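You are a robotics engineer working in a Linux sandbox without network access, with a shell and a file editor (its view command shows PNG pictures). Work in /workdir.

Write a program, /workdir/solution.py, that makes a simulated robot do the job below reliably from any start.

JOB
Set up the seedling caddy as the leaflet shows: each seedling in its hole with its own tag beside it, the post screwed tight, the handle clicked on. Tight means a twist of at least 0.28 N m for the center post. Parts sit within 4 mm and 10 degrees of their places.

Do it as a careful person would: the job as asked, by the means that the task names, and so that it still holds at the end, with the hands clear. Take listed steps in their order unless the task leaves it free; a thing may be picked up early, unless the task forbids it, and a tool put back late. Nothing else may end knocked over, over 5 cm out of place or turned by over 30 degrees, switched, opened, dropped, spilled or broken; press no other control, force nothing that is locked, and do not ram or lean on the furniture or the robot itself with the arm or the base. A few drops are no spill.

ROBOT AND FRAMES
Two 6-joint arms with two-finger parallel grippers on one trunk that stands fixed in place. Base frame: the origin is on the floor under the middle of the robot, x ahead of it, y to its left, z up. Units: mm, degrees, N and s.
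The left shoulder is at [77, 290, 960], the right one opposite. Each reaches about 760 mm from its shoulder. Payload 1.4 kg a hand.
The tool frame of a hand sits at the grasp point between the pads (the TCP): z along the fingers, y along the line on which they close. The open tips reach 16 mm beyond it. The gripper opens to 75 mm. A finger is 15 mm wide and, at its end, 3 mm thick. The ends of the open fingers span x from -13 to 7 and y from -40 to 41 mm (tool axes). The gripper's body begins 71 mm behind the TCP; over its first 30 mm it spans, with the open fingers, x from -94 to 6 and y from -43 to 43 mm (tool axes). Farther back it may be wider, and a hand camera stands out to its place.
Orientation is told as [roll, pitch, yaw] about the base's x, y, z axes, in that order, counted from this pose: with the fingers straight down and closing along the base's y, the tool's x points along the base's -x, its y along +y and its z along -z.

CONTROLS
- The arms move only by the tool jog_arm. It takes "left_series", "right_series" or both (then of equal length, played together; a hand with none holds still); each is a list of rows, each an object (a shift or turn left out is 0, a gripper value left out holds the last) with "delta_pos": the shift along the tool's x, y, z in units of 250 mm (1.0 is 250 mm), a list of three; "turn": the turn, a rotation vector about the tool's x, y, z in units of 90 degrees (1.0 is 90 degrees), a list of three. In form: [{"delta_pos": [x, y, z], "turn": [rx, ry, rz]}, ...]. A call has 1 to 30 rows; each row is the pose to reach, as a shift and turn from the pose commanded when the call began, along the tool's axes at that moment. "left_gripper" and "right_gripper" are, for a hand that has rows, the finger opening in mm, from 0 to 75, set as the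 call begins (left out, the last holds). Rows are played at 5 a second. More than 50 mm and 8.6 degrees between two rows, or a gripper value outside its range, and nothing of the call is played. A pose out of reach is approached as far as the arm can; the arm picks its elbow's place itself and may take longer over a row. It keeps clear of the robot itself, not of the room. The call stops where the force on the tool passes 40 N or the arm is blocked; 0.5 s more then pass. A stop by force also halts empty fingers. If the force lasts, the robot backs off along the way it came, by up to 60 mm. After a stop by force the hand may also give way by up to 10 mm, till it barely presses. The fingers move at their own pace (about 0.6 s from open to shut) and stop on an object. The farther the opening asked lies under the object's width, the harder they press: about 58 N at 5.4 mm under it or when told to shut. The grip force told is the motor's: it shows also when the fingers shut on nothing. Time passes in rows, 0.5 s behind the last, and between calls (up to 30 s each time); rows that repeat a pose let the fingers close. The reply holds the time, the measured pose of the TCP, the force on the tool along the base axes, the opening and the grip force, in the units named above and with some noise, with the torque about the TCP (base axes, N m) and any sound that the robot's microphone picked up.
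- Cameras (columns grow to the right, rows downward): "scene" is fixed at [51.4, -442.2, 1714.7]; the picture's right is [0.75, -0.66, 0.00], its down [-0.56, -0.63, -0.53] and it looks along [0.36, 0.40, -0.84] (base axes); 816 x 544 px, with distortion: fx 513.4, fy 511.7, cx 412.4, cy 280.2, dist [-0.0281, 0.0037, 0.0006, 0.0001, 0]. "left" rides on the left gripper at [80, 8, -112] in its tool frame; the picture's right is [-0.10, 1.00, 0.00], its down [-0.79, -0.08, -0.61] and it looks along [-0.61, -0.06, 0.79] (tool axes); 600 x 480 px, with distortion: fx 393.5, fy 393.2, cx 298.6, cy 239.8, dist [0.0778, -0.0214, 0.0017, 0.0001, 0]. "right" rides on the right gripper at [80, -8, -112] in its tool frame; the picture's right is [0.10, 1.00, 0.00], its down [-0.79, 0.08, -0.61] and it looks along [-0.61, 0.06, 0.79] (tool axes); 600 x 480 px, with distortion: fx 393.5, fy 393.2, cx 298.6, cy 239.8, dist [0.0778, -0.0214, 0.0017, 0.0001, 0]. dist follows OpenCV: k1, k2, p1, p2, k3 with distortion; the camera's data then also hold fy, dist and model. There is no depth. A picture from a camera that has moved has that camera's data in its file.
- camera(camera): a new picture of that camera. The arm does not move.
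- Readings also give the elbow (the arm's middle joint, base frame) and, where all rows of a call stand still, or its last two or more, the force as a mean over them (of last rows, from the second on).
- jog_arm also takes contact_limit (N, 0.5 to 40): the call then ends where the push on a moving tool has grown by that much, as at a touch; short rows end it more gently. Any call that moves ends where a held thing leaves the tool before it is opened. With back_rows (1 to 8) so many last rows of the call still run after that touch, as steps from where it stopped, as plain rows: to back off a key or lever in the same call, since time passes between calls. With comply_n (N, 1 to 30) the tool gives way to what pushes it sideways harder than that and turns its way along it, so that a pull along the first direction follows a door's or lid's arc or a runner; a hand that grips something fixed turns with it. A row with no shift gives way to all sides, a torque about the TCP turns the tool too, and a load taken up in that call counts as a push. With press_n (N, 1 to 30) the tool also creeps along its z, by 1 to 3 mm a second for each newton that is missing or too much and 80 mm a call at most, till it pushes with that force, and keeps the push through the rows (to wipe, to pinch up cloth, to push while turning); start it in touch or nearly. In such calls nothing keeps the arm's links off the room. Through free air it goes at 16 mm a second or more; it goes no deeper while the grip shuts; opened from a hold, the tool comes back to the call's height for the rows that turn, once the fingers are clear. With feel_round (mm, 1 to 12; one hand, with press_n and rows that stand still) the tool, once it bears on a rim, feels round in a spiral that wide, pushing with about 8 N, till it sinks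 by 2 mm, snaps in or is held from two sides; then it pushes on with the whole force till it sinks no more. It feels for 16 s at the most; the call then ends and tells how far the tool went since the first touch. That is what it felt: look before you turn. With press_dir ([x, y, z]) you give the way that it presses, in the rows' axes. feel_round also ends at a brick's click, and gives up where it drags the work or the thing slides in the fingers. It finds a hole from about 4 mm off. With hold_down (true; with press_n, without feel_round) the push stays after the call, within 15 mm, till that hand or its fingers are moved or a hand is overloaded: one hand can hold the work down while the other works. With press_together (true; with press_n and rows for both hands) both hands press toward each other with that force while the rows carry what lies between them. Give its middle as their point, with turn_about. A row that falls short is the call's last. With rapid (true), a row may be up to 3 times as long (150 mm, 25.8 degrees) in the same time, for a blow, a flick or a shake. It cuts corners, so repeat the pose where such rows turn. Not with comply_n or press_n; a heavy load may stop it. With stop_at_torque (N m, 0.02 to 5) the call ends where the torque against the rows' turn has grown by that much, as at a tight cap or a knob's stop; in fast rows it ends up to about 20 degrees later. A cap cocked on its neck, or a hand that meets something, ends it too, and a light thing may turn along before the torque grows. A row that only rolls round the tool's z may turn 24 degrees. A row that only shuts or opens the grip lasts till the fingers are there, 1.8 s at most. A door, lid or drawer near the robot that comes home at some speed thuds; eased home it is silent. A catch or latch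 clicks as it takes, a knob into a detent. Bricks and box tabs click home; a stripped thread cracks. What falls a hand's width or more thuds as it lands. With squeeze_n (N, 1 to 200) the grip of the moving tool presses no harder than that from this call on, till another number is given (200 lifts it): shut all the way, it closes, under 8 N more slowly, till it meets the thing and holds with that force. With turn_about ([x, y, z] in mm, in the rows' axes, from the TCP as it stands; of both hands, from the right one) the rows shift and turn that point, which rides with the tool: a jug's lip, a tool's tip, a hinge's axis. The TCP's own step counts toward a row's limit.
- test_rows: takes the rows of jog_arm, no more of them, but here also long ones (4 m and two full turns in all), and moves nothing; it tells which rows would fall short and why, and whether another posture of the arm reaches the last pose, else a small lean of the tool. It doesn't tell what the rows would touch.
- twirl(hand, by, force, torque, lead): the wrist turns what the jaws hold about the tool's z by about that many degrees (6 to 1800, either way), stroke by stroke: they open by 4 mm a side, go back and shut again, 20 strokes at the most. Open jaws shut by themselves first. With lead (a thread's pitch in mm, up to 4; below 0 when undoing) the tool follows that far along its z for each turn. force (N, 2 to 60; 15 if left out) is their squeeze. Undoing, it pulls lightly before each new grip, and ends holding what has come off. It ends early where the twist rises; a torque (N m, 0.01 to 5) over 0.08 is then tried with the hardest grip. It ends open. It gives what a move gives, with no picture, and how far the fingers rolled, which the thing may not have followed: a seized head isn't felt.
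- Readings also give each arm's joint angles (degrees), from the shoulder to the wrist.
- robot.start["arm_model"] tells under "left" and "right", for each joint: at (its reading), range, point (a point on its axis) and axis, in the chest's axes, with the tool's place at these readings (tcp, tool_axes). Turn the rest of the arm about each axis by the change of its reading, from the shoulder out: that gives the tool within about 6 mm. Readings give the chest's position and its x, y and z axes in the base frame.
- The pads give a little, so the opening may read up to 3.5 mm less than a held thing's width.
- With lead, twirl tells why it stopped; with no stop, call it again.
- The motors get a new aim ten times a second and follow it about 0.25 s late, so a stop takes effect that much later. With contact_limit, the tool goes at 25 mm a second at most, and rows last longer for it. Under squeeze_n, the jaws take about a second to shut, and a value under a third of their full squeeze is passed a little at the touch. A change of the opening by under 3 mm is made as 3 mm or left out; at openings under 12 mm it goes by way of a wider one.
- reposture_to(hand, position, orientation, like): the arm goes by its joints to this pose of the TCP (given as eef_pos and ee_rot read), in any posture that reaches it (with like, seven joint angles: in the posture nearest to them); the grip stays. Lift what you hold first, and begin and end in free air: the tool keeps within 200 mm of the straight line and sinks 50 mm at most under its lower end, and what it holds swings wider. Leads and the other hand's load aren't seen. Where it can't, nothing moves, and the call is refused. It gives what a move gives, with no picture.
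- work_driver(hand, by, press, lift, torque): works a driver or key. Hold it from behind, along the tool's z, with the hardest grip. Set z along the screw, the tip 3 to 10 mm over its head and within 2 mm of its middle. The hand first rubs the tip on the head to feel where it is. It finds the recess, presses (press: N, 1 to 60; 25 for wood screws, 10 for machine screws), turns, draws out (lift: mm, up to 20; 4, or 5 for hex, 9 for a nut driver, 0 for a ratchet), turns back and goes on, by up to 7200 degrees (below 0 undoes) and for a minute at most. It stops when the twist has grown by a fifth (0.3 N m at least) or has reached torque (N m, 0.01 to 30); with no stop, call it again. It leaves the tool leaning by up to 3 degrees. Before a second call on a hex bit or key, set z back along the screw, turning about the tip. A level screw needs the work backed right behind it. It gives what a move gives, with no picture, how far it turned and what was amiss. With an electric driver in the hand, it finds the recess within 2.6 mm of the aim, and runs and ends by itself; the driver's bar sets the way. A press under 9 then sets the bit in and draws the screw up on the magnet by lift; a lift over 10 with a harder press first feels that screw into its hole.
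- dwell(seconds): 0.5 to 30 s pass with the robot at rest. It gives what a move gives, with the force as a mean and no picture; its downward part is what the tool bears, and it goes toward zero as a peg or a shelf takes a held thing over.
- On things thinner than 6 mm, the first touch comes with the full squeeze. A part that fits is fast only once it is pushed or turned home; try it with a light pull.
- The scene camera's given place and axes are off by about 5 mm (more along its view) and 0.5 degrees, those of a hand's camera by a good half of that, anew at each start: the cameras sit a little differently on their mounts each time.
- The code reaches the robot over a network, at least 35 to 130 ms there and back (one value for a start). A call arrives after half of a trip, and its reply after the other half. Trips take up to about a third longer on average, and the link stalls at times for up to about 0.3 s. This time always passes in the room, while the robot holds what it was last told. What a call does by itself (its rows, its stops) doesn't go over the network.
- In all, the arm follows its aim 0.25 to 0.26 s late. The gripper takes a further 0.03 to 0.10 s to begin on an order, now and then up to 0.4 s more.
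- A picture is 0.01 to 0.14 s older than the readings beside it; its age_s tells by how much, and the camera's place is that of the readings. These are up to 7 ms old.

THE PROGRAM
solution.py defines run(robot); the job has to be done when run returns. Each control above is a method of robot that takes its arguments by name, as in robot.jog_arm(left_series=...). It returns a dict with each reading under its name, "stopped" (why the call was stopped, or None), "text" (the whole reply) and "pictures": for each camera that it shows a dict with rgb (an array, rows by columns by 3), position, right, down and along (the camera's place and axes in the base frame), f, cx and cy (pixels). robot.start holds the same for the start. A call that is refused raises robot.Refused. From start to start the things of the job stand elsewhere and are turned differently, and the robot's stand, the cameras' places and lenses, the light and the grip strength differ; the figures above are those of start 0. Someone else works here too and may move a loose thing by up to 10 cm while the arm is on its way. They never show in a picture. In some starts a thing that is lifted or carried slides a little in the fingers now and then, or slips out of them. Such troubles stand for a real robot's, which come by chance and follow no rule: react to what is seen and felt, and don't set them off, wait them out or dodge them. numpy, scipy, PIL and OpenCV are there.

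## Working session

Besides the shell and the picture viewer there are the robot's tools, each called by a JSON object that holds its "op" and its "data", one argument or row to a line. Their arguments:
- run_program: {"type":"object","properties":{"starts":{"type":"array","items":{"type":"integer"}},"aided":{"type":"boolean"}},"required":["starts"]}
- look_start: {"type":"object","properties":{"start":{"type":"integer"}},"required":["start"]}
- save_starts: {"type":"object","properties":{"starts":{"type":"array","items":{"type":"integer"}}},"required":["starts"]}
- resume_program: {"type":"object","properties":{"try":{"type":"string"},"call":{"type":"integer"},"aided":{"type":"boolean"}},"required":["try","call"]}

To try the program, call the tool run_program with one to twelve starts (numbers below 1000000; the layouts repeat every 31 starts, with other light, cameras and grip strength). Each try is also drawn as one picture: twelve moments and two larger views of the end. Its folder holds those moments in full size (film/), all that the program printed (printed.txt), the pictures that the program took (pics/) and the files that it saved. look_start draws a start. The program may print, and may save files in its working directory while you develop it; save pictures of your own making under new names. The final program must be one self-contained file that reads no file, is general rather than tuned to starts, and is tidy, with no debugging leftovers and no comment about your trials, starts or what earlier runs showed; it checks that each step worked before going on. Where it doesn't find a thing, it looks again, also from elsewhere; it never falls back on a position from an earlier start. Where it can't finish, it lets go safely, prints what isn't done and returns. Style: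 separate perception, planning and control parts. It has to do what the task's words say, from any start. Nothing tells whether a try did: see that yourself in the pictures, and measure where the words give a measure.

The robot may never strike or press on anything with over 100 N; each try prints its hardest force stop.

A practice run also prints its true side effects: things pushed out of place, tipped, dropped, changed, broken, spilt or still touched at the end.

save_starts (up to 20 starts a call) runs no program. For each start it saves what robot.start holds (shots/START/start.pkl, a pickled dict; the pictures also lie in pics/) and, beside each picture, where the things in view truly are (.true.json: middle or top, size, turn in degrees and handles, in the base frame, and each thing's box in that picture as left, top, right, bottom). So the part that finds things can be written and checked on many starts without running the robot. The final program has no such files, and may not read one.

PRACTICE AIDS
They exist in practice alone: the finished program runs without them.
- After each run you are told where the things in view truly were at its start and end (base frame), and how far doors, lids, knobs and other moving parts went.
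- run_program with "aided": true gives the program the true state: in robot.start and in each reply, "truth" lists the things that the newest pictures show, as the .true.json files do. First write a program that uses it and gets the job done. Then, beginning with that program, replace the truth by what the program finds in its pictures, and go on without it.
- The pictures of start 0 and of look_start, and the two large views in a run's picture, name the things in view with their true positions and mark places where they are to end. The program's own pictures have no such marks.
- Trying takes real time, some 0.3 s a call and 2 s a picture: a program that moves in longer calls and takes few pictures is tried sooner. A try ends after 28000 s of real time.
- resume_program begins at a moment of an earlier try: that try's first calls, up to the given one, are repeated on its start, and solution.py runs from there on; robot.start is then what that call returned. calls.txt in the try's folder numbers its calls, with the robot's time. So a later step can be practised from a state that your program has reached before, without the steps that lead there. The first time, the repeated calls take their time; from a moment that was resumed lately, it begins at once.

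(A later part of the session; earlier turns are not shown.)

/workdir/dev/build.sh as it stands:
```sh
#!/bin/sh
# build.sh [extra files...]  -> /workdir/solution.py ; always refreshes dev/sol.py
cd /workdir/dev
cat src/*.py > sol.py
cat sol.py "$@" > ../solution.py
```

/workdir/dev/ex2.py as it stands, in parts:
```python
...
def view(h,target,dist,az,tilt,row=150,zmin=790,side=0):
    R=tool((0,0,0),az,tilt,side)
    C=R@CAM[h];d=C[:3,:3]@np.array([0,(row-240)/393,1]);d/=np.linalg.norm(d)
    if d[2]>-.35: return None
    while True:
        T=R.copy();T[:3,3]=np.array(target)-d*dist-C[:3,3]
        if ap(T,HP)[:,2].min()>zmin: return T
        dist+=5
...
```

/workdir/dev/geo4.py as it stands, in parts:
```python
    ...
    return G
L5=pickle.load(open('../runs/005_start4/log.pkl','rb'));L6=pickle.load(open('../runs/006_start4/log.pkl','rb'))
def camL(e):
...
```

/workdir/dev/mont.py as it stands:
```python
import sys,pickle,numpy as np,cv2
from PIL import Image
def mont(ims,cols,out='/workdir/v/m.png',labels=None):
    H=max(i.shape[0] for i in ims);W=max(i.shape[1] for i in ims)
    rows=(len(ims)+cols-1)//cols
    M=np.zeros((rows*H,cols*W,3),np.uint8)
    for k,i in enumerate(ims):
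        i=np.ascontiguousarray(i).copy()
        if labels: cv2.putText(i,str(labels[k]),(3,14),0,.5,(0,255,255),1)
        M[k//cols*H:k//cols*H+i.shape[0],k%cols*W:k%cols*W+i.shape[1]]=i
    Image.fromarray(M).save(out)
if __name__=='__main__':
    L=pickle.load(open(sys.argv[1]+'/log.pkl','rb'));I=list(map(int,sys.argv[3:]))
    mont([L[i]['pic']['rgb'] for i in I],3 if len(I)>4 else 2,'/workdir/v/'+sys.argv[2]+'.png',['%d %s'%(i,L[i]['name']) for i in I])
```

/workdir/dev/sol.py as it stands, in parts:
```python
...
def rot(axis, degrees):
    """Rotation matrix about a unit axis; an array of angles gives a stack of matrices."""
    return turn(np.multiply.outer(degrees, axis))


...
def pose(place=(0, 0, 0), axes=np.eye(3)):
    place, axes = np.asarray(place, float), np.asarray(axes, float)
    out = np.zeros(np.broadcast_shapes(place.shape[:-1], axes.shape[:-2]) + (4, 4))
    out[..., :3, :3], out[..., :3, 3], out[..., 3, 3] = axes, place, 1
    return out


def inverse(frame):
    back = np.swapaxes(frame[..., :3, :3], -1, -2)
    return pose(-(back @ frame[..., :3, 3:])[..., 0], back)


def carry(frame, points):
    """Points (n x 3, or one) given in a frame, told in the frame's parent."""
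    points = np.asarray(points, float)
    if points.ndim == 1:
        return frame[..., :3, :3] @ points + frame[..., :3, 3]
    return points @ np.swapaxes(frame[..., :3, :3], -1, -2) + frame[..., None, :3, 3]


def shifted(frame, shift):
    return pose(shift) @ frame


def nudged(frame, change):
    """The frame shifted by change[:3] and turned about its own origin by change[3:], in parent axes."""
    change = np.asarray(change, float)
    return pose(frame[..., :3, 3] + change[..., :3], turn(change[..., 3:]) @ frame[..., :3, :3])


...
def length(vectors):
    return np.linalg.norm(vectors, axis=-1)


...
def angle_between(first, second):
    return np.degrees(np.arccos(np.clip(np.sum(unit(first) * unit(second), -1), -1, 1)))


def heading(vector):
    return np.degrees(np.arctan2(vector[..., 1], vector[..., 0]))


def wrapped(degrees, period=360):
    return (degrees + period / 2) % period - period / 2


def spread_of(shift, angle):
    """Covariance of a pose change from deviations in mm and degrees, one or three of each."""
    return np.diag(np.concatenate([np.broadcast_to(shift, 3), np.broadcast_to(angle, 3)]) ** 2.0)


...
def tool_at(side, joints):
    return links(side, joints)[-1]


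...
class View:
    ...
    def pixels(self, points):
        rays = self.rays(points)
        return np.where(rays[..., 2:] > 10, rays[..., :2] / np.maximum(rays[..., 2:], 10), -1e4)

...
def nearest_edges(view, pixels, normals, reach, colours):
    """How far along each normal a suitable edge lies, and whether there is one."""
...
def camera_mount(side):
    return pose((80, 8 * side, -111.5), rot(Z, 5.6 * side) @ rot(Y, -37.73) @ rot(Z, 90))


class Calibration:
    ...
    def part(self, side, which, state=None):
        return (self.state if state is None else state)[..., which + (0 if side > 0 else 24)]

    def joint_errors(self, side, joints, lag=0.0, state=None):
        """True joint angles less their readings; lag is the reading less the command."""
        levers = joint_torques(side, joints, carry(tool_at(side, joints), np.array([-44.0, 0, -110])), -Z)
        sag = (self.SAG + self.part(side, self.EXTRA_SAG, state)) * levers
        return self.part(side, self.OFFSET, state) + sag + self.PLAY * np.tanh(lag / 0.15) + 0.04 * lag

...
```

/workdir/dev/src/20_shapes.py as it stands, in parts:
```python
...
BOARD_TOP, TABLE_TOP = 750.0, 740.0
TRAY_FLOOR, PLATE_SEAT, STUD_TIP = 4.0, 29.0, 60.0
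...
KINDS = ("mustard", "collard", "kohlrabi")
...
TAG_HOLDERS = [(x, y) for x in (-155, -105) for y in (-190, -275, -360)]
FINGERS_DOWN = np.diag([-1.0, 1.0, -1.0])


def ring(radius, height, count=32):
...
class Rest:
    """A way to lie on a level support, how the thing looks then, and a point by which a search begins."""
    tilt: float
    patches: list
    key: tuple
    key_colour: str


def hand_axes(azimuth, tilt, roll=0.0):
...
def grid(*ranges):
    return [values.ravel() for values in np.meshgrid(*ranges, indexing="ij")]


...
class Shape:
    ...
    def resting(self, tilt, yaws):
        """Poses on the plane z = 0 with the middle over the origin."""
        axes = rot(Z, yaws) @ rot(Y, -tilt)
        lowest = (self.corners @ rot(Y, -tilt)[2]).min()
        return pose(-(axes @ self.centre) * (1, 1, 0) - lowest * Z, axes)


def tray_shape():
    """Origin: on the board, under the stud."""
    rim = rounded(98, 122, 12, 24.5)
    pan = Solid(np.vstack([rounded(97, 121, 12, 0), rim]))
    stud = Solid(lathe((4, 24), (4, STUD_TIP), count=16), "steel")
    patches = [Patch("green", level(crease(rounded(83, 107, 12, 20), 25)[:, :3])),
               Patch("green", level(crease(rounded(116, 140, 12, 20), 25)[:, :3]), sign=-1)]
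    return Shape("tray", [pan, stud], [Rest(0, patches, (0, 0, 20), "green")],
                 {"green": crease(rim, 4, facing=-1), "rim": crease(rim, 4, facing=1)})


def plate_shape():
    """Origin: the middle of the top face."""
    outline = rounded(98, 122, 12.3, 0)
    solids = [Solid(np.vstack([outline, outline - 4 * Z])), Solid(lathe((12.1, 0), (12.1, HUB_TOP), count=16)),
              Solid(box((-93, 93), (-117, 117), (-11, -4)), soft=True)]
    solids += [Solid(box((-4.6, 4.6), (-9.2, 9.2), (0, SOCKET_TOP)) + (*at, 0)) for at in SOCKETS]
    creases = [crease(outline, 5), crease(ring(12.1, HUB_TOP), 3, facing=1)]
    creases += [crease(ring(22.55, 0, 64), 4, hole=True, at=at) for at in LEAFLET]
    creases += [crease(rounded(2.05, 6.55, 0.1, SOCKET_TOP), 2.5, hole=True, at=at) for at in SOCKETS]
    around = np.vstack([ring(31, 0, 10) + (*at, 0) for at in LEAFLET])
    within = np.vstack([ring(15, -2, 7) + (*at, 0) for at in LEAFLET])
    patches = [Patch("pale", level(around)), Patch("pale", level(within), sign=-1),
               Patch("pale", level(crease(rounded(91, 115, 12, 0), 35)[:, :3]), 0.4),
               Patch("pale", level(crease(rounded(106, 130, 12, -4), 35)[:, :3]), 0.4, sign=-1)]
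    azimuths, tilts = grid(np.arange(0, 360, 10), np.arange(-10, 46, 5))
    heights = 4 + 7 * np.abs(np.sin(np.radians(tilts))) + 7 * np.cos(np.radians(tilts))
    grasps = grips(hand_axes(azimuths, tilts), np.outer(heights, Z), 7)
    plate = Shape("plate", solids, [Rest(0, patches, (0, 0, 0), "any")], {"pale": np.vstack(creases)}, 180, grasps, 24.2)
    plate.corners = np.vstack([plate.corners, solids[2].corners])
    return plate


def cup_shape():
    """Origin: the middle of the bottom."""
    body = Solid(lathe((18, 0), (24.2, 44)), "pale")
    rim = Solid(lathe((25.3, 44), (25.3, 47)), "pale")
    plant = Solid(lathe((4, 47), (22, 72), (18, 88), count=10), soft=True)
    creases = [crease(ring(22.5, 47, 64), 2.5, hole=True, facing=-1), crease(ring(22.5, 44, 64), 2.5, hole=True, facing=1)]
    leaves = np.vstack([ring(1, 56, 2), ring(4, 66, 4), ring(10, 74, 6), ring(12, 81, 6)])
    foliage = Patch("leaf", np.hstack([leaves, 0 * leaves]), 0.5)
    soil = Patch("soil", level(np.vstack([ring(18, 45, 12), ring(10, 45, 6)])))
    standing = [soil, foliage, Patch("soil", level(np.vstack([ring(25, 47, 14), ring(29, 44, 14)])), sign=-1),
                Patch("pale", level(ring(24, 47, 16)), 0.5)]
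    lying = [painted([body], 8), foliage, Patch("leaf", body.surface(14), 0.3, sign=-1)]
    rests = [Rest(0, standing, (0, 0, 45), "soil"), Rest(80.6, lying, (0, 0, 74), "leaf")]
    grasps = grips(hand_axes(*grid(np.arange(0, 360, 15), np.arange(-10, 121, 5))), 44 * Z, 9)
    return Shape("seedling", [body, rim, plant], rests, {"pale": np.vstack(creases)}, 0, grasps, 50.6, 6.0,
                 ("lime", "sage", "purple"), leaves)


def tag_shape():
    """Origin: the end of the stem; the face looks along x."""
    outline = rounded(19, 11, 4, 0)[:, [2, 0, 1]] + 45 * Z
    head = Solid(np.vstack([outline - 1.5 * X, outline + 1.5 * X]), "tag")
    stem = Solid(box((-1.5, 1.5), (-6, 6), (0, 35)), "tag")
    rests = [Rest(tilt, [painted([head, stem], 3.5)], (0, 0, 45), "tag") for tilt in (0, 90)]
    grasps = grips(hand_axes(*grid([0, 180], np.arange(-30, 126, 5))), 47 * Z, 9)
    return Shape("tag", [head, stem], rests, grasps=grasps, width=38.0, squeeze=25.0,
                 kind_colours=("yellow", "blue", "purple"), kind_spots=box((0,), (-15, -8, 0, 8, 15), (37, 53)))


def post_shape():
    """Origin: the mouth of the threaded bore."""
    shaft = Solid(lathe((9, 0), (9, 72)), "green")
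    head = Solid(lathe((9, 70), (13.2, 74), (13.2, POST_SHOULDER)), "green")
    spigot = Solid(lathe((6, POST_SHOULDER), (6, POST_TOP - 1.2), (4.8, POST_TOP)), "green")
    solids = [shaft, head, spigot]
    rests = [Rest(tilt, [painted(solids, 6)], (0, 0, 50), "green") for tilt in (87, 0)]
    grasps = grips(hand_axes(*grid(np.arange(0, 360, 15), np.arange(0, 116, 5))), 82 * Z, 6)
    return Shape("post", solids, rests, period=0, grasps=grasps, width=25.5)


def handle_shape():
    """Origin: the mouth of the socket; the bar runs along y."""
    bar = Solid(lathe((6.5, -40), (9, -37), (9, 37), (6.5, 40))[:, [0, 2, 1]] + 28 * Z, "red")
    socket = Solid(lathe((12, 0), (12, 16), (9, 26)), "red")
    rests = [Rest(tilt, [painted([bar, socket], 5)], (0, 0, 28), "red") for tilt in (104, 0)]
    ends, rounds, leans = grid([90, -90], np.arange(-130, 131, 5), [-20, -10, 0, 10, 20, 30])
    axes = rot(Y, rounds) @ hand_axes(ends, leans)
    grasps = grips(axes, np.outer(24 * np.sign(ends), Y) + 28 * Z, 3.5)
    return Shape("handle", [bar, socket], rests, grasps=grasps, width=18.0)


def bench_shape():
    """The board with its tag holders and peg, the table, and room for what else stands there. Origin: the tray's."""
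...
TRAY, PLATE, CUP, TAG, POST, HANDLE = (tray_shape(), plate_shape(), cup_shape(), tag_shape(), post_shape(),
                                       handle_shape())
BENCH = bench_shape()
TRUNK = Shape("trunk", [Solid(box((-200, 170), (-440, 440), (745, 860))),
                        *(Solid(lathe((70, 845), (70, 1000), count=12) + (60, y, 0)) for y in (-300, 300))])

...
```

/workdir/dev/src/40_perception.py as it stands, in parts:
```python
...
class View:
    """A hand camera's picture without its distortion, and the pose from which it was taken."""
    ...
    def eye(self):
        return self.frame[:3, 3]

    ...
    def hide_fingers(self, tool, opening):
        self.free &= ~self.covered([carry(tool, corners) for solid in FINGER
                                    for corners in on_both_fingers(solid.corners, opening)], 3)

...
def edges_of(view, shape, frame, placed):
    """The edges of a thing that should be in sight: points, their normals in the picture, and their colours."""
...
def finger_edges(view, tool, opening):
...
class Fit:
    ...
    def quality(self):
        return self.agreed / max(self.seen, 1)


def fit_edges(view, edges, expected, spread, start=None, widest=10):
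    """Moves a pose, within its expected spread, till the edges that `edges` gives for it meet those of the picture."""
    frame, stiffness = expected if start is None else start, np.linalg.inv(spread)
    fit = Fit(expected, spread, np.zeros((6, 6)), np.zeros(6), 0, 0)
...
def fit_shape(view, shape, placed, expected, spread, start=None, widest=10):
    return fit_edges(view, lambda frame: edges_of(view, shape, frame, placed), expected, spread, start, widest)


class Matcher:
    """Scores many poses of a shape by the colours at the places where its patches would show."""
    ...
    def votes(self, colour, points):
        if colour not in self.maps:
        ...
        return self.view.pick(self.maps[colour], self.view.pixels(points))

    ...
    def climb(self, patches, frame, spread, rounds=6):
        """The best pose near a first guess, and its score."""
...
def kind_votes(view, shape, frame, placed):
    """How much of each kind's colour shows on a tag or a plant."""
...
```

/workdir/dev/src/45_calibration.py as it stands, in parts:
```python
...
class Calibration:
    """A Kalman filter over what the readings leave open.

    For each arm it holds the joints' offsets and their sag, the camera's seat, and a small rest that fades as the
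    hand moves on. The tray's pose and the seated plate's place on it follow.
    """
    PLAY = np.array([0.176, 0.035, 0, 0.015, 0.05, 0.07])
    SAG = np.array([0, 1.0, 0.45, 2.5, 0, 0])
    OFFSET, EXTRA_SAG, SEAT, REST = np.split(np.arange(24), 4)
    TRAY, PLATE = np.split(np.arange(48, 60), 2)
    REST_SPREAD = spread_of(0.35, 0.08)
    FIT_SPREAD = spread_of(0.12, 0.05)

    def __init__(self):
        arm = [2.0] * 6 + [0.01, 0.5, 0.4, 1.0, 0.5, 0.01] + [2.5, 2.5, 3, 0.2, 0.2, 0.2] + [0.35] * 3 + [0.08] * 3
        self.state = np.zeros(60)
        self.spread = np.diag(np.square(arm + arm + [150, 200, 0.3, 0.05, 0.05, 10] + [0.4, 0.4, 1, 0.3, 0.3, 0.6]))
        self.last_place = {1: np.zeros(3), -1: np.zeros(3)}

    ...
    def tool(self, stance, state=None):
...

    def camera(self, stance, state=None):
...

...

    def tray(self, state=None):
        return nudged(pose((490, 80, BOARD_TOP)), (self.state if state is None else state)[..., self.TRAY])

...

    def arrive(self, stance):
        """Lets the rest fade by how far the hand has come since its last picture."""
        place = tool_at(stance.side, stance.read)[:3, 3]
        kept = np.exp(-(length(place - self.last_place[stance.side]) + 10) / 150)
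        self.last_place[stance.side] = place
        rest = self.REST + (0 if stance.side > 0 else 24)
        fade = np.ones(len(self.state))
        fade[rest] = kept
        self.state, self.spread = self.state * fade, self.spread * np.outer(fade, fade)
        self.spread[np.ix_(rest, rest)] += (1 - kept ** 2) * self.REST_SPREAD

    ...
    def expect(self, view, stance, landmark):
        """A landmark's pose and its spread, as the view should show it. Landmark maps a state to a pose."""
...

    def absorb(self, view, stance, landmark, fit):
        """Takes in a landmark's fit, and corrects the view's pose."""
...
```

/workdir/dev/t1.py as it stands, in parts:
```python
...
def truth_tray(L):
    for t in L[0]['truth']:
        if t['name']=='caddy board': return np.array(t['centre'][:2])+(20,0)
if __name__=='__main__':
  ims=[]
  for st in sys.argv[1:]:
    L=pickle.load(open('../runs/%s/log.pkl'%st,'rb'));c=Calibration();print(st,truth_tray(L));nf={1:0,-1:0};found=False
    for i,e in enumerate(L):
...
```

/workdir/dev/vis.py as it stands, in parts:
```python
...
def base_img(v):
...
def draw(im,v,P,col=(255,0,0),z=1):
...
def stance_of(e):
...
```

View /workdir/v/m.png

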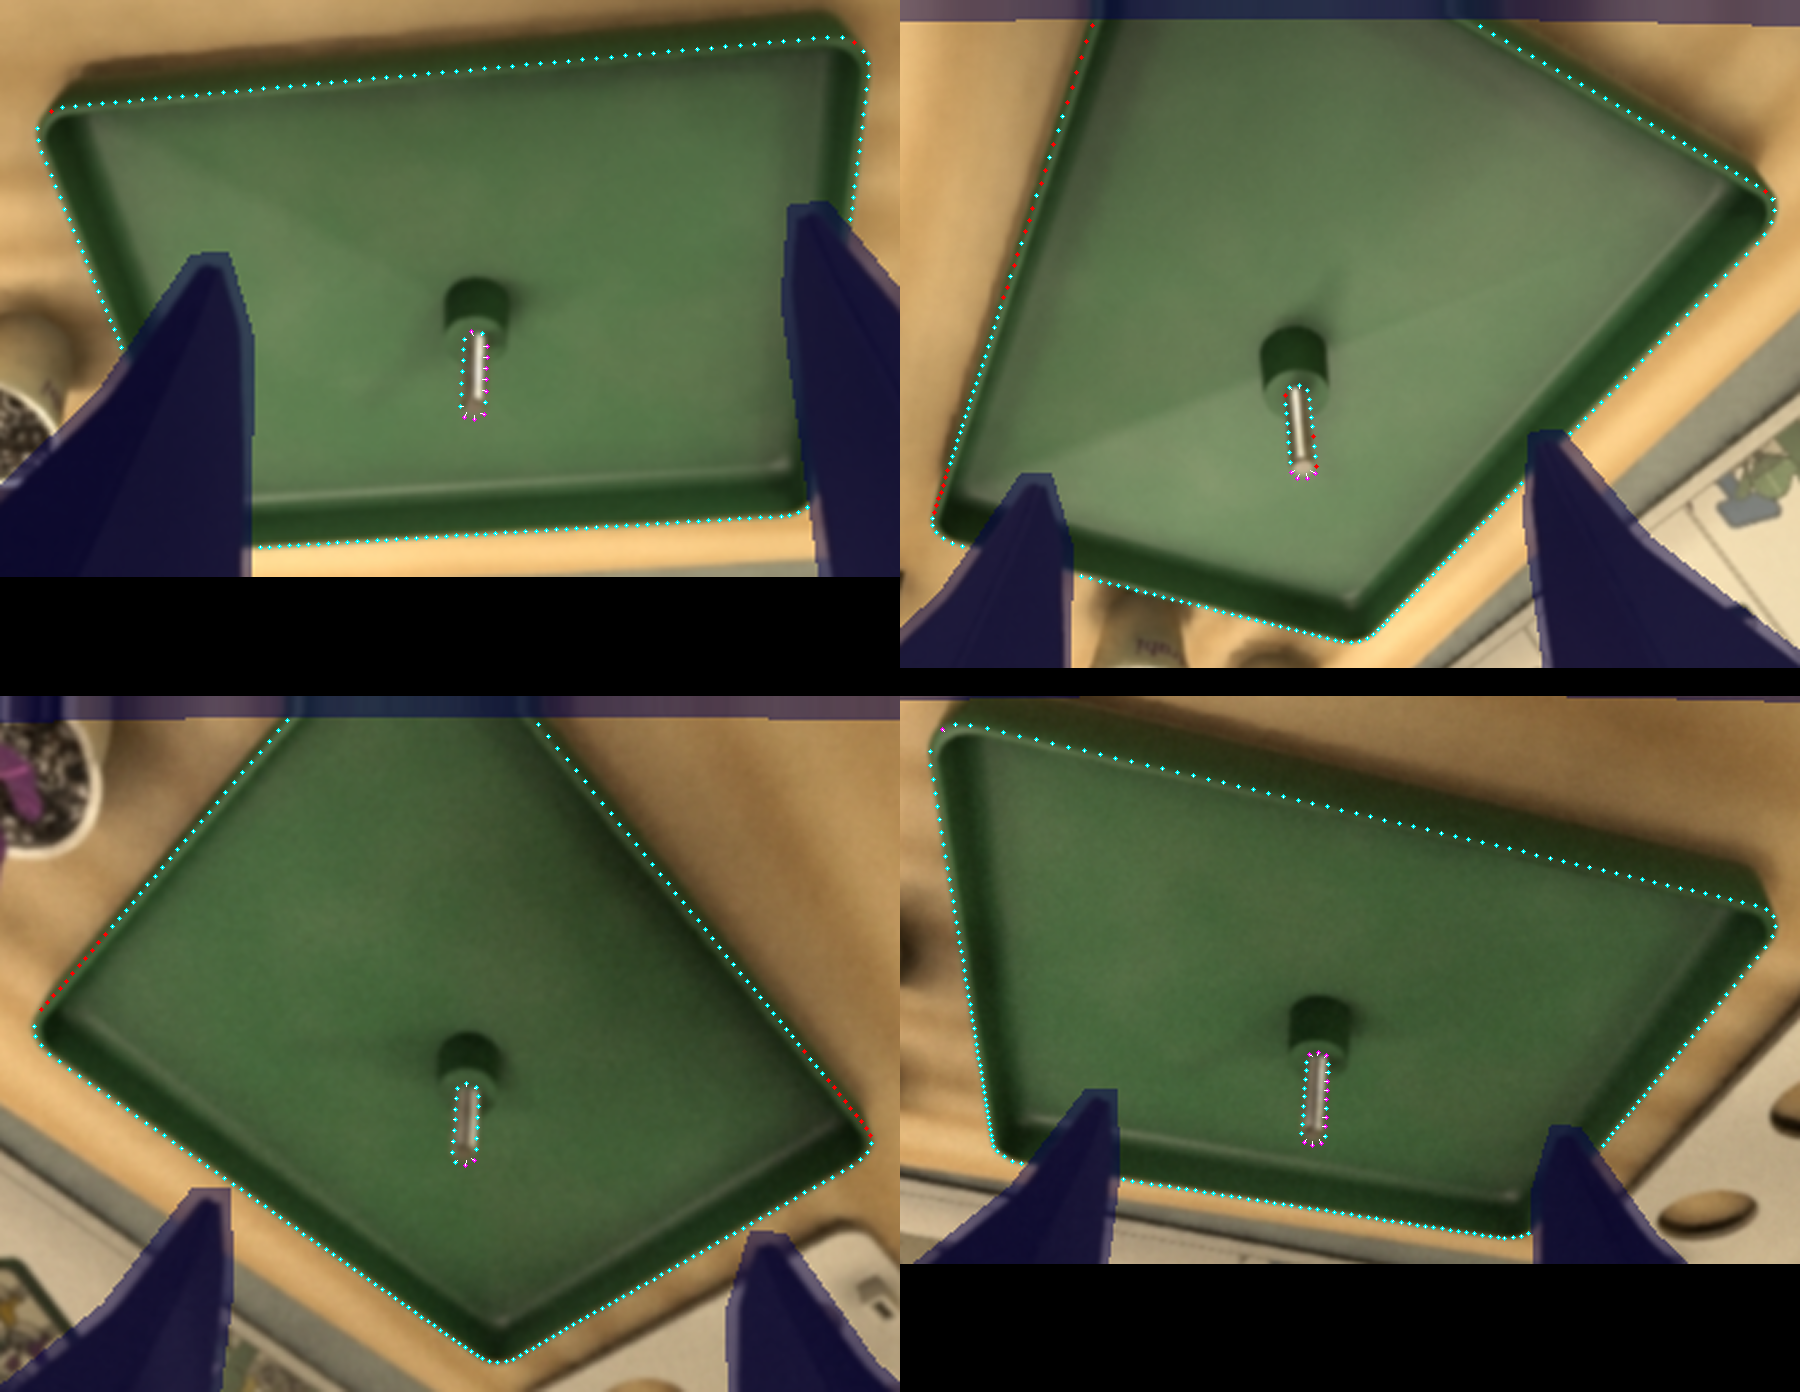

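```bash
cd /workdir/dev; python3 - <<'E'
p='src/45_calibration.py';s=open(p).read()
s=s.replace("hand moves on. The tray's pose and the seated plate's place on it follow.","hand moves on. The poses of the two landmarks, tray and plate, follow.")
s=s.replace('''    TRAY, PLATE = np.split(np.arange(48, 60), 2)
''','''    LANDMARKS = {TRAY: np.arange(48, 54), PLATE: np.arange(54, 60)}
''')
s=s.replace('''np.square(arm + arm + [150, 200, 0.3, 0.05, 0.05, 10] + [0.4, 0.4, 1, 0.3, 0.3, 0.6]))
''','''np.square(arm + arm + [1] * 12))
        self.origins = {}
''')
a=s.index('    def tray(self');b=s.index('    def arrive')
s=s[:a]+'''    def landmark(self, shape, state=None):
        return nudged(self.origins[shape], (self.state if state is None else state)[..., self.LANDMARKS[shape]])

    def place_landmark(self, shape, frame, spread):
        """Forgets where a landmark was, and begins anew from this pose."""
        index = self.LANDMARKS[shape]
        self.origins[shape] = frame
        self.state[index] = self.spread[index] = self.spread[:, index] = 0
        self.spread[np.ix_(index, index)] = spread

'''+s[b:]
open(p,'w').write(s)
E
cat > src/47_world.py <<'E'


STOCK = {TRAY: 1, PLATE: 1, POST: 1, HANDLE: 1, CUP: 6, TAG: 6}


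@dataclass(eq=False)
class Thing:
    shape: Shape
    frame: np.ndarray
    spread: np.ndarray
    votes: np.ndarray = field(default_factory=lambda: np.zeros(3))
    last_seen: int = 0
    sightings: int = 0
    done: bool = False

    @property
    def kind(self):
        return KINDS[self.votes.argmax()] if self.votes.max() > 2 * np.sort(self.votes)[1] + 0.15 else None

    @property
    def name(self):
        return f"{self.kind} {self.shape.name}" if self.kind else self.shape.name

    @property
    def middle(self):
        return carry(self.frame, self.shape.centre)

    @property
    def rest(self):
        tilt = angle_between(self.frame[:3, 2], Z)
        return min(self.shape.rests, key=lambda rest: abs(rest.tilt - tilt))


class World:
    """What the pictures have shown so far."""

    def __init__(self):
        self.calibration = Calibration()
        self.things = []
        self.pictures = 0
        self.finger_fits = {1: 0, -1: 0}

    def all(self, shape):
        return [thing for thing in self.things if thing.shape is shape]

    def one(self, shape):
        return next(iter(self.all(shape)), None)

    @property
    def bench(self):
        """The bench's frame: level, at the tray."""
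        tray = self.one(TRAY).frame
        return pose((*tray[:2, 3], BOARD_TOP), rot(Z, wrapped(heading(tray[:3, 0]), 180)))

    def solids(self, without=()):
        placed = [(solid, thing.frame) for thing in self.things if thing not in without for solid in thing.shape.solids]
        if self.one(TRAY):
            placed += [(solid, self.bench) for solid in BENCH.solids]
        return placed + [(solid, np.eye(4)) for solid in TRUNK.solids]

    def supports(self, spacing):
        """Places all over the bench at which a thing could lie."""
        x, y = grid(np.arange(-260, 230, spacing), np.arange(-620, 560, spacing))
        heights = np.where((np.abs(x + 20) < 175) & (np.abs(y) < 430), 0, TABLE_TOP - BOARD_TOP)
        seated = self.one(PLATE) and self.one(PLATE).done
        heights[(np.abs(x) < 98) & (np.abs(y) < 122)] = PLATE_SEAT if seated else TRAY_FLOOR
        return carry(self.bench, np.column_stack([x, y, heights]))

    def observe(self, view, stance, held=None):
        """Takes in a picture: follows what is known, forgets what has gone, and searches for what is missing."""
        self.pictures += 1
        self.calibration.arrive(stance)
        view.frame = self.calibration.camera(stance)
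        if held is None and self.finger_fits[stance.side] < 3 and stance.opening > 70:
            self.fit_fingers(view, stance)
        view.hide_fingers(self.calibration.tool(stance), stance.opening)
        if not self.one(TRAY):
            x, y = grid(np.arange(300, 700, 14), np.arange(-250, 400, 14))
            self.search(view, stance, TRAY, np.column_stack([x, y, np.full(len(x), BOARD_TOP)]))
        for thing in sorted(self.things, key=lambda thing: list(STOCK).index(thing.shape)):
            if thing is not held and thing.last_seen < self.pictures:
                self.follow(view, stance, thing)
        for shape, count in STOCK.items():
            if self.one(TRAY) and len(self.all(shape)) < count:
                self.search(view, stance, shape, self.supports(max(4.0, shape.radius / 14)))

    def fit_fingers(self, view, stance):
        landmark = functools.partial(self.calibration.tool, stance)
        fit = fit_edges(view, lambda tool: finger_edges(view, tool, stance.opening),
                        *self.calibration.expect(view, stance, landmark), widest=30)
        if fit.quality > 0.6:
            self.calibration.absorb(view, stance, landmark, fit)
            self.finger_fits[stance.side] += 1

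    def matcher(self, view, thing):
        """A matcher that is blind to the leaflet, and to the other things where they stand in front of this one."""
        others = [other for other in self.things if other is not thing and other.shape is not TRAY
                  and other.shape is not PLATE]
        covers = [carry(other.frame, solid.corners) for other in others for solid in other.shape.solids]
        if self.one(TRAY):
            covers.append(carry(self.bench, LEAFLET_FACE))
        return Matcher(view, covers)

    def measure(self, view, stance, thing, start=None):
        """The fit of a thing near its assumed pose, or None if the picture doesn't bear it out."""
        shape, calibration = thing.shape, self.calibration
        if shape in calibration.LANDMARKS:
            expected, spread = calibration.expect(view, stance, functools.partial(calibration.landmark, shape))
        else:
            expected, spread = calibration.expect(view, stance, lambda states: np.tile(thing.frame, (len(states), 1, 1)))
            spread = spread + thing.spread
        placed = self.solids(without=[thing])
        fit = fit_shape(view, shape, placed, expected, spread, start, 50 if shape is TRAY else 10)
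        if not fit.holds and fit.seen >= 20 and start is None and shape is not TRAY:
            start = self.matcher(view, thing).climb(thing.rest.patches, expected, spread)[0]
            fit = fit_shape(view, shape, placed, expected, spread, start)
        return fit

    def accept(self, view, stance, thing, fit):
        thing.frame, thing.last_seen, thing.sightings = fit.frame, self.pictures, thing.sightings + 1
        if thing.shape in self.calibration.LANDMARKS:
            self.calibration.absorb(view, stance, functools.partial(self.calibration.landmark, thing.shape), fit)
            for other in self.all(TRAY) + self.all(PLATE):
                other.frame = self.calibration.landmark(other.shape)
        else:
            thing.spread = np.linalg.inv(np.linalg.inv(fit.spread + spread_of(1.5, 1.5)) + np.linalg.inv(thing.rest.spread))
        if thing.shape.kind_colours:
            thing.votes = thing.votes + kind_votes(view, thing.shape, thing.frame, self.solids(without=[thing]))

    def follow(self, view, stance, thing):
        fit = self.measure(view, stance, thing)
        if fit.holds:
            self.accept(view, stance, thing, fit)

    def search(self, view, stance, shape, places):
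        for rest in shape.rests:
            matcher = self.matcher(view, None)
            for frame, score in matcher.search(shape, rest, places, STOCK[shape] + 1):
                if score < 0.3 or len(self.all(shape)) == STOCK[shape]:
                    continue
                support = places[length((places - carry(frame, shape.centre))[:, :2]).argmin(), 2]
                laid = shape.resting(rest.tilt, heading(-frame[:3, 2] if rest.tilt else frame[:3, 0]))
                thing = Thing(shape, shifted(laid, (*carry(frame, shape.centre)[:2], support)), rest.spread)
                if shape in self.calibration.LANDMARKS:
                    self.calibration.place_landmark(shape, thing.frame, thing.spread)
                fit = self.measure(view, stance, thing, frame)
                self.log.append((shape.name, rest.tilt, score, fit))
                if fit.holds:
                    self.things.append(thing)
                    self.accept(view, stance, thing, fit)
E
python3 - <<'E'
p='src/40_perception.py';s=open(p).read()
s=s.replace('''        return self.agreed / max(self.seen, 1)
''','''        return self.agreed / max(self.seen, 1)

    @property
    def holds(self):
        return self.agreed >= 16 and self.quality > 0.55
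''')
open(p,'w').write(s)
p='src/20_shapes.py';s=open(p).read()
s=s.replace('''    key_colour: str
''','''    key_colour: str
    spread: np.ndarray
''').replace('how the thing looks then, and a point by which a search begins."""','how the thing looks then, a point by which a search begins, and the leeway."""')
s=s.replace('(0, 0, 20), "green")]','(0, 0, 20), "green", spread_of((40, 40, 0.3), (0.05, 0.05, 8)))]')
s=s.replace('(0, 0, 0), "any")]','(0, 0, 0), "any", spread_of((20, 20, 3), (3, 3, 8)))]')
s=s.replace('(0, 0, 45), "soil")','(0, 0, 45), "soil", spread_of((8, 8, 0.5), 0.7))').replace('(0, 0, 74), "leaf")','(0, 0, 74), "leaf", ASKEW)')
s=s.replace('(0, 0, 45), "tag")','(0, 0, 45), "tag", spread_of((8, 8, 1), (2.5, 2.5, 8)))').replace('(0, 0, 50), "green")','(0, 0, 50), "green", ASKEW)').replace('(0, 0, 28), "red")','(0, 0, 28), "red", ASKEW)')
s=s.replace('FINGERS_DOWN = np.diag([-1.0, 1.0, -1.0])\n','FINGERS_DOWN = np.diag([-1.0, 1.0, -1.0])\nASKEW = spread_of((8, 8, 4), 10)\n')
s=s.replace('BENCH = bench_shape()\n','BENCH = bench_shape()\nLEAFLET_FACE = np.array([(x, y, z) for x, z in ((190, -10), (295, 260)) for y in (-345, 180)], float)\n')
open(p,'w').write(s)
E
./build.sh; cat > t2.py <<'E'
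from vis import *
def truth_of(e): return {(t['name'],i):t for i,t in enumerate(e['truth'])}
def overlay(w,v):
    im=base_img(v)
    for t in w.things:
        P=edges_of(v,t.shape,t.frame,w.solids([t]))[0];draw(im,v,P,(0,255,255) if t.last_seen==w.pictures else (255,0,0))
    return im
def err(t,e):
    c=[x for x in e['truth'] if t.shape.name in x['name'] or (t.shape is TRAY and 'board' in x['name'])]
    if not c: return None,None
    m=t.middle.copy()
    if t.shape is CUP: m=carry(t.frame,44*Z)
    if t.shape is TRAY: m=t.frame[:3,3]+(-20,0,4)
    b=min(c,key=lambda x:length(m-x['centre']));return b,m-b['centre']
if __name__=='__main__':
  for st in sys.argv[1:]:
    L=pickle.load(open('../runs/%s/log.pkl'%st,'rb'));w=World();print(st);ims=[]
    for i,e in enumerate(L):
        t0=time.time();S=stance_of(e);v=View(e['pic']);w.log=[];w.observe(v,S)
        print(i,e['name'],'%.1fs'%(time.time()-t0),' '.join(t.shape.name[:4] for t in w.things if t.last_seen==w.pictures),'|',' '.join('%s%d:%.2f,%d/%d'%(n[:4],tl,sc,f.agreed,f.seen) for n,tl,sc,f in w.log))
        ims.append(overlay(w,v)[:372])
    for t in w.things:
        b,d=err(t,e);print('  ',t.name,t.sightings,b and b['name'],d,'tilt %.1f'%angle_between(t.frame[:3,2],Z),b and b['tilt'],t.votes)
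    mont([ims[i] for i in (1,5,6,8,10,11,14,15,16,17,18,19) if i<len(ims)],3)
E
python3 t2.py 009_start30
```

```text
009_start30
0 start 2.7s tray plat post seed seed seed seed | tray0:0.82,158/170 plat0:0.37,158/162 post87:0.55,36/40 seed0:0.70,26/26 seed0:0.58,17/26 seed0:0.46,21/21 seed0:0.45,17/23 seed0:0.34,12/12 seed0:0.31,13/13 seed80:0.67,17/65 seed80:0.68,17/65 seed80:0.66,19/82 seed80:0.70,17/65 seed80:0.60,2/51 seed80:0.64,17/64 seed80:0.60,12/53 tag0:0.44,0/9
1 start 1.4s tray seed seed seed tag tag tag | hand104:0.32,0/37 hand104:0.41,2/37 hand0:0.44,1/40 hand0:0.36,0/17 seed0:0.51,24/24 seed0:0.53,22/22 tag0:0.89,27/30 tag0:0.66,12/36 tag0:0.71,30/31 tag0:0.60,11/36 tag0:0.52,23/27 tag90:0.35,4/33 tag90:0.49,9/22 tag90:0.40,4/31 tag90:0.35,5/39 tag90:0.35,7/38
2 tray 0.4s tray plat seed tag tag | tag0:0.38,1/16 tag90:0.30,4/22 tag90:0.39,3/20 tag90:0.37,0/0
3 tray 0.2s tray plat seed seed | 
4 tray 0.3s tray seed seed seed tag | tag0:0.33,5/40 tag90:0.40,0/0 tag90:0.33,1/18
5 survey 0.2s tray plat post | 
6 plate 0.2s tray plat | 
7 plate 0.1s plat | 
8 post 0.2s tray plat post | 
9 post 0.3s tray plat post hand | hand104:0.68,67/73
10 handle 0.1s plat post hand | 
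11 handle 0.1s plat post hand | 
12 tray 0.2s tray plat post seed | 
13 tray 0.3s tray plat seed seed | 
14 survey 0.7s tray plat seed seed seed seed tag tag | tag0:0.57,6/29 tag0:0.43,15/25 tag0:0.54,15/32 tag0:0.31,3/13 tag0:0.48,19/26 tag90:0.31,11/33 tag90:0.33,6/39 tag90:0.35,5/38 tag90:0.40,5/25
15 survey 0.4s tray seed seed seed seed | tag0:0.68,12/33 tag90:0.35,12/29 tag90:0.31,8/46 tag90:0.44,12/32 tag90:0.34,4/46
16 survey 0.2s seed seed seed | tag0:0.62,10/33 tag90:0.30,10/41 tag90:0.38,7/36
17 cup 0.2s tray plat seed seed seed | 
18 cup 0.2s tray seed seed seed | 
19 tag 0.5s tray seed seed tag tag tag tag tag | tag0:0.43,5/30 tag0:0.39,24/43 tag0:0.42,19/42 tag90:0.31,5/16 tag90:0.33,14/54
20 lying 0.2s  | tag0:0.49,14/47 tag90:0.37,14/53 tag90:0.34,5/49 tag90:0.43,8/50
21 lying 0.3s tray | tag0:0.45,11/57 tag90:0.46,9/42 tag90:0.41,8/57 tag90:0.39,9/56 tag90:0.40,8/55
   tray 17 red tray [-216.12  569.68    2.1 ] tilt 0.3 0 [0. 0. 0.]
   plate 14 cup plate [4.48 0.15 4.07] tilt 0.4 0 [0. 0. 0.]
   post 7 center post [ 3.71  5.09 -2.9 ] tilt 86.5 87 [0. 0. 0.]
   mustard seedling 9 mustard seedling [ 5.69 -0.45 -1.72] tilt 0.3 0 [5.68 0.1  0.  ]
   seedling 1 kohlrabi seedling [-32.65 353.04  -0.11] tilt 0.1 0 [0. 0. 0.]
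   kohlrabi seedling 8 kohlrabi seedling [ 4.65 -0.61 -0.17] tilt 0.2 0 [0.   0.42 2.64]
   seedling 1 kohlrabi seedling [ 42.79 423.5   -0.03] tilt 0.2 0 [0. 0. 0.]
   collard seedling 5 collard seedling [-39.14  71.74  -0.22] tilt 0.4 0 [0.17 2.71 0.  ]
   collard seedling 11 collard seedling [ 5.26  0.64 -0.44] tilt 0.2 0 [0.08 4.93 0.  ]
   mustard tag 5 mustard tag [ 5.79  0.85 -2.72] tilt 1.3 0 [4.96 0.   0.  ]
   mustard tag 3 mustard tag [ 7.33 -0.41 -3.35] tilt 2.3 0 [2. 0. 0.]
   kohlrabi tag 2 kohlrabi tag [11.23 -0.79 -3.6 ] tilt 11.1 0 [0. 0. 2.]
   handle 3 carry handle [ 4.63  4.99 -3.51] tilt 101.6 102 [0. 0. 0.]
   mustard tag 2 mustard tag [ 5.62 -0.51 -0.63] tilt 2.4 0 [1.75 0.   0.  ]
   kohlrabi tag 1 kohlrabi tag [ 4.41 -0.47 -0.38] tilt 0.6 0 [0.   0.   0.55]
```

View /workdir/v/m.png

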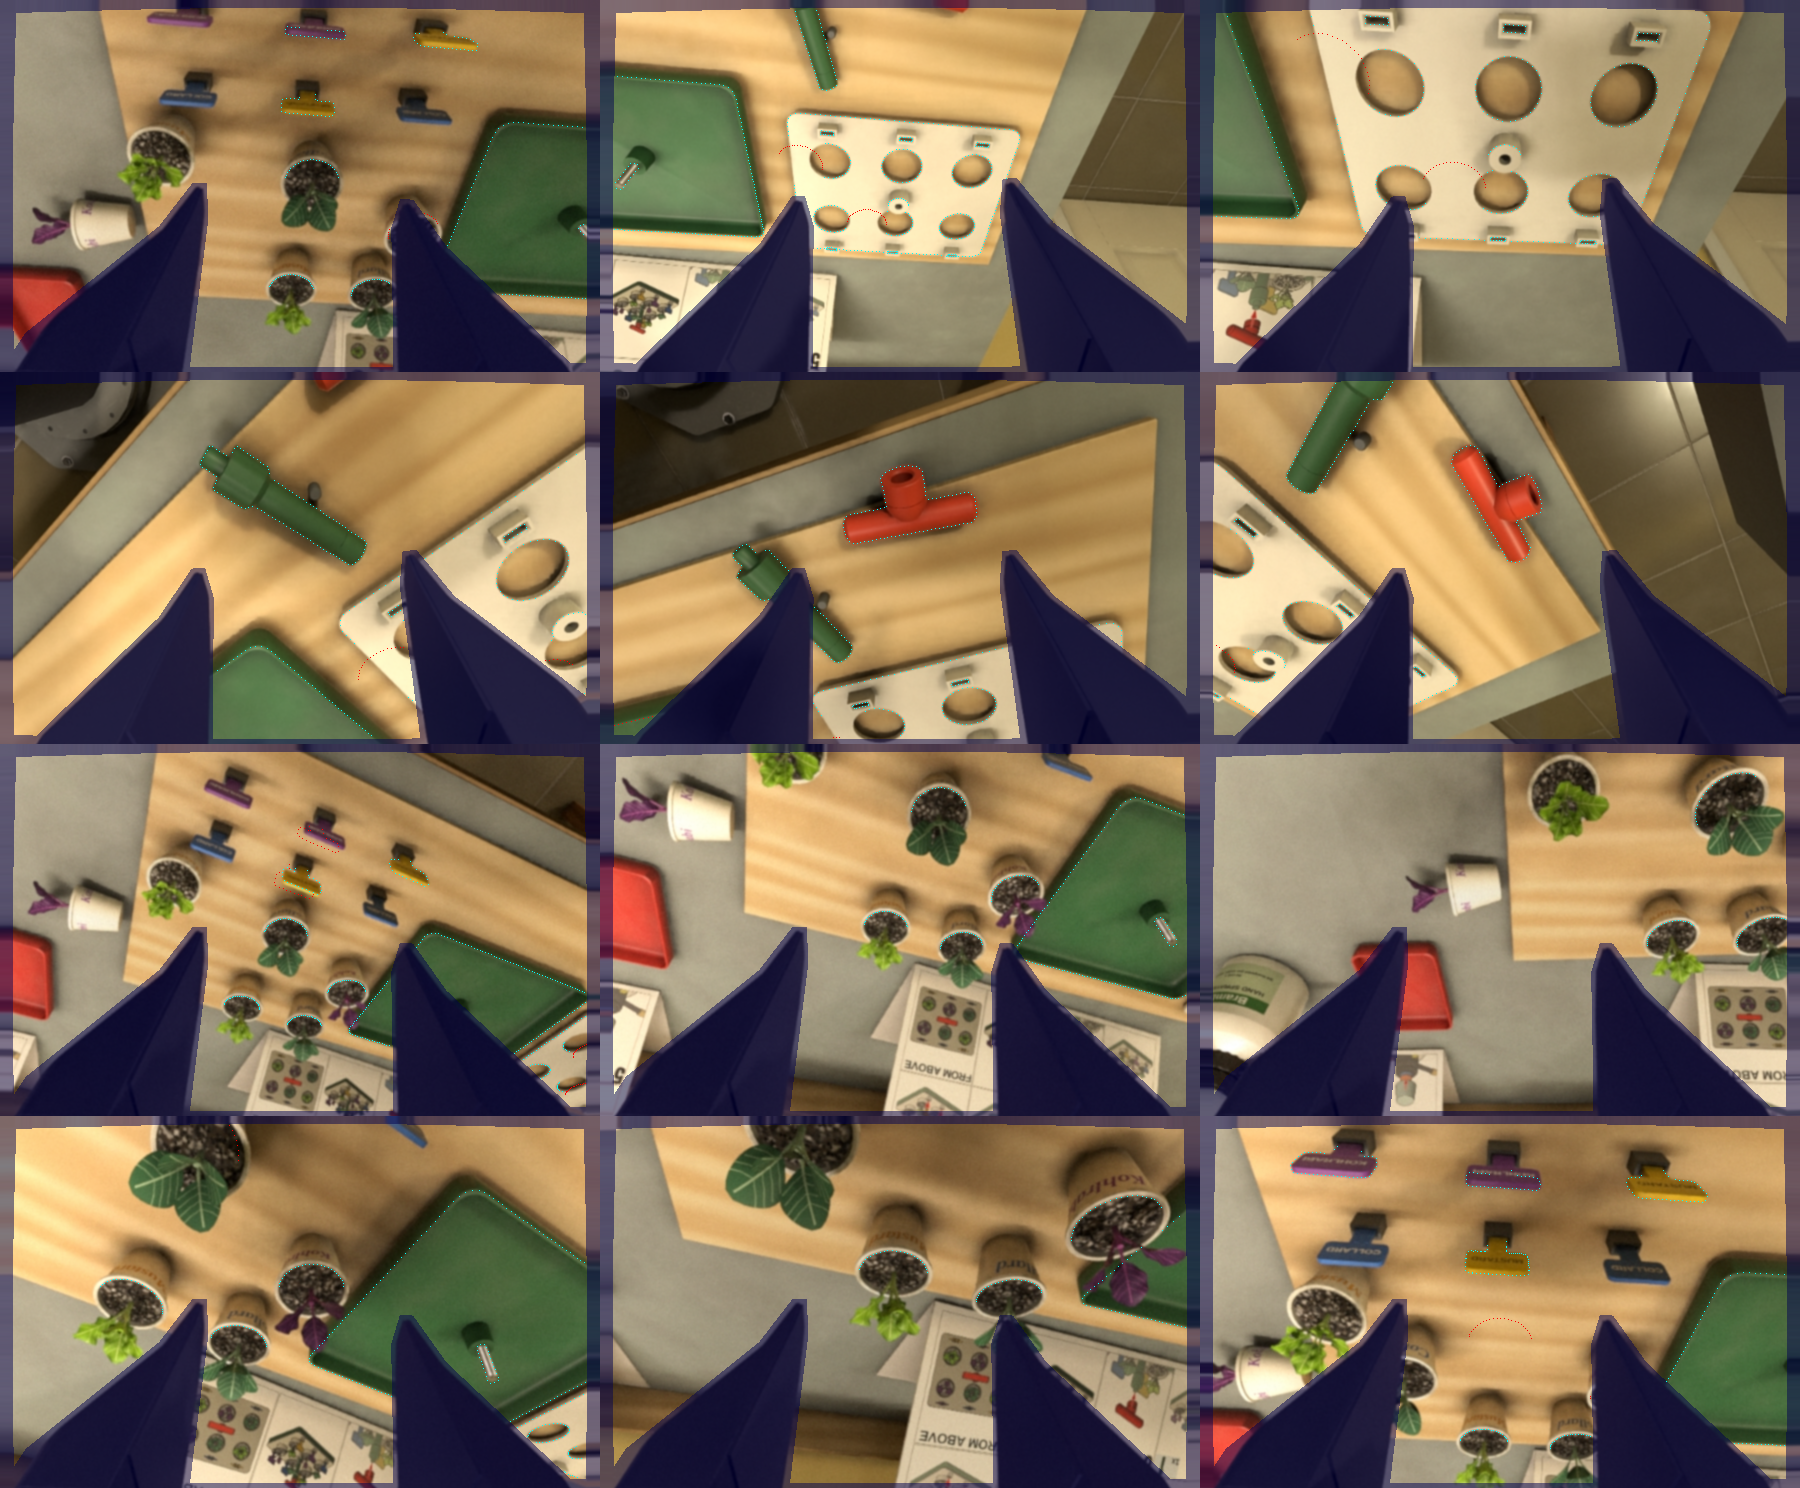

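```bash
cd /workdir/dev; cat > ba.py <<'E'
from vis import *
import sol
from scipy.optimize import least_squares
from scipy.sparse import lil_matrix
import os
RUNS=['009_start%d'%i for i in (2,21,14,30,24,10)]+['005_start4']
if not os.path.exists('ba.pkl'):
  for k in (CUP,TAG,POST,HANDLE): del STOCK[k]
  D=[]
  for st in RUNS:
    L=pickle.load(open('../runs/%s/log.pkl'%st,'rb'));w=World();w.log=[];obs=[]
    acc=w.accept
    def accept(v,S,t,f):
        P,N,C=edges_of(v,t.shape,f.frame,w.solids([t]));u=v.pixels(P);o,ok=nearest_edges(v,u,N,np.full(len(u),2.5),C)
        obs.append(dict(k=t.shape.name,S=S,X=carry(inverse(f.frame),P)[ok],N=N[ok],m=(u+o[:,None]*N)[ok],C=C[ok],i=w.pictures,lens=v.lens));acc(v,S,t,f)
    w.accept=accept
    for e in L:
        if e['cam']=='scene':continue
        S=stance_of(e);v=View(e['pic']);w.observe(v,S)
        if S.opening>70:
            v2=View(e['pic']);v2.frame=v.frame;T=w.calibration.tool(S);P,N,C=finger_edges(v2,T,S.opening);u=v2.pixels(P);o,ok=nearest_edges(v2,u,N,np.full(len(u),2.5),C)
            if sum(x['k']=='finger' and x['S'].side==S.side for x in obs)<3: obs.append(dict(k='finger',S=S,X=carry(inverse(T),P)[ok],N=N[ok],m=(u+o[:,None]*N)[ok],C=C[ok],i=w.pictures,lens=v.lens))
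    tr=[t for t in L[0]['truth'] if t['name']=='caddy board'][0]['centre'] if L[0].get('truth') else (394,80,0)
    D.append(dict(st=st,obs=obs,state=w.calibration.state.copy(),tray=pose((tr[0]+20,tr[1],750)),plate=w.one(PLATE).frame,est=w.one(TRAY).frame))
    print(st,len(obs),D[-1]['est'][:3,3]-D[-1]['tray'][:3,3],D[-1]['plate'][:3,3])
  pickle.dump(D,open('ba.pkl','wb'))
D=pickle.load(open('ba.pkl','rb'))
# per-picture landmark pose in camera frame is replaced by raw residuals, thinned
G0=dict(hx=0,hy=0,hz=0,tip=0,stud=0,ps=0,edge=0,rimedge=0,pedge=0,sag1=1,sag2=.45,sag3=2.5,sag4=0,flex=.04,f=0,hole=0)
names=list(G0);g0=np.array(list(G0.values()),float);gs=np.array([1,1,2,3,1,.003,.5,.5,.5,2,2,3,2,.05,.003,.5])
def model(g,x,d):
    G=dict(zip(names,g));out=[];c=Calibration();c.SAG=np.array([0,G['sag1'],G['sag2'],G['sag3'],G['sag4'],0]);c.state=np.zeros(60)
    for s,k in((1,0),(-1,12)):
        o=0 if s>0 else 24;c.state[o:o+6]=x[k:k+6];c.state[o+12:o+18]=x[k+6:k+12]
    plate=nudged(d['plate'],x[24:30]);cache={}
    for ob in d['obs']:
        S=ob['S']
        if ob['i'] not in cache:
            lag=S.read-S.command;q=S.read+c.joint_errors(S.side,S.read,lag)+(G['flex']-.04)*lag;T=tool_at(S.side,q);cache[ob['i']]=T,inverse(T@nudged(camera_mount(S.side),c.part(S.side,c.SEAT)))
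        T,Ci=cache[ob['i']];Xl=ob['X'].copy();b=0
        if ob['k']=='tray':
            r=ob['C']!='steel';Xl[r]+=np.c_[np.sign(Xl[r,0])*G['hx'],np.sign(Xl[r,1])*G['hy'],np.full(r.sum(),G['hz'])]
            Xl[~r,2]+=G['tip']*(Xl[~r,2]>59);Xl[~r,:2]*=1+G['stud']/4;F=d['tray'];b=np.where(ob['C']=='green',G['edge'],np.where(ob['C']=='rim',G['rimedge'],0))
        elif ob['k']=='plate': Xl[:,:2]*=1+G['ps'];F=plate;b=G['pedge']
        else: F=T
        Y_=carry(Ci@F,Xl);u=Y_[:,:2]/Y_[:,2:]*np.diag(ob['lens'])[:2]*(1+G['f'])+ob['lens'][:2,2]
        r=np.sum((ob['m']-u)*ob['N'],1)-b;out.append(r)
    return out
xs=np.array(([2]*6+[2.5,2.5,3,.2,.2,.2])*2+[20,20,3,3,3,8])
def res1(g,x,d):
    pr=x/xs
    if 'start10' not in d['st']:
        F=nudged(d['plate'],x[24:30]);pr=np.r_[pr,(F[2,3]-761)/.3,F[:2,2]/.001]
    return np.r_[np.concatenate([r*min(1,6/np.sqrt(len(r)))/.6 for r in model(g,x,d)]),pr]
g=g0.copy();xs_=[np.r_[d['state'][0:6],d['state'][12:18],d['state'][24:30],d['state'][36:42],np.zeros(6)] for d in D];n=len(g)
free=np.array([k not in sys.argv[1:] for k in names])
for it in range(4):
    H=np.zeros((n+30*len(D),)*2);b=np.zeros(len(H));H[:n,:n]=np.diag(1/gs**2+1e8*~free);b[:n]=-(g-g0)/gs**2;cost=0
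    for k,(x,d) in enumerate(zip(xs_,D)):
        r=res1(g,x,d);J=np.array([(res1(g+1e-3*gs*e,x,d)-r)/1e-3/(gs@e) for e in np.eye(n)]+[(res1(g,x+1e-3*e,d)-r)/1e-3 for e in np.eye(30)]).T
        W=1/(1+(r/2.5)**2);idx=np.r_[np.arange(n),n+30*k+np.arange(30)];H[np.ix_(idx,idx)]+=J.T@(J*W[:,None]);b[idx]-=J.T@(W*r);cost+=r@r
    s=np.linalg.solve(H,b);g=g+s[:n];xs_=[x+s[n+30*k:n+30*k+30] for k,x in enumerate(xs_)];print(cost)
sd=np.sqrt(np.diag(np.linalg.inv(H)))
for k,a,e in zip(names,g,sd): print(k,round(a,4),'+-',round(e,4))
for x,d in zip(xs_,D):
    print(d['st'],x[:6],x[12:18],nudged(d['plate'],x[24:30])[:3,3]);print('   ',' '.join('%s%.1f'%(o['k'][0],np.sqrt(np.mean(r**2))) for o,r in zip(d['obs'],model(g,x,d))))
E
rm -f ba.pkl; time python3 ba.py f ps
```

```text
009_start2 32 [-9.63  9.12  0.39] [548.97 393.87 761.66]
009_start21 31 [ 2.3   3.01 -0.09] [444.32 318.85 760.64]
009_start14 35 [-6.37 -3.25 -0.01] [491.48 443.32 760.46]
009_start30 37 [ 3.87 -0.3   0.1 ] [498.4  365.18 761.11]
009_start24 30 [17.66 13.42  0.34] [604.02 379.76 761.28]Traceback (most recent call last):
  File "/workdir/dev/ba.py", line 23, in <module>
    tr=[t for t in L[0]['truth'] if t['name']=='caddy board'][0]['centre'] if L[0].get('truth') else (394,80,0)
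       ~~~~~~~~~~~~~~~~~~~~~~~~~~~~~~~~~~~~~~~~~~~~~~~~~~~~~~^^^
IndexError: list index out of range

real	0m14.120s
user	0m15.710s
sys	0m0.467s
```

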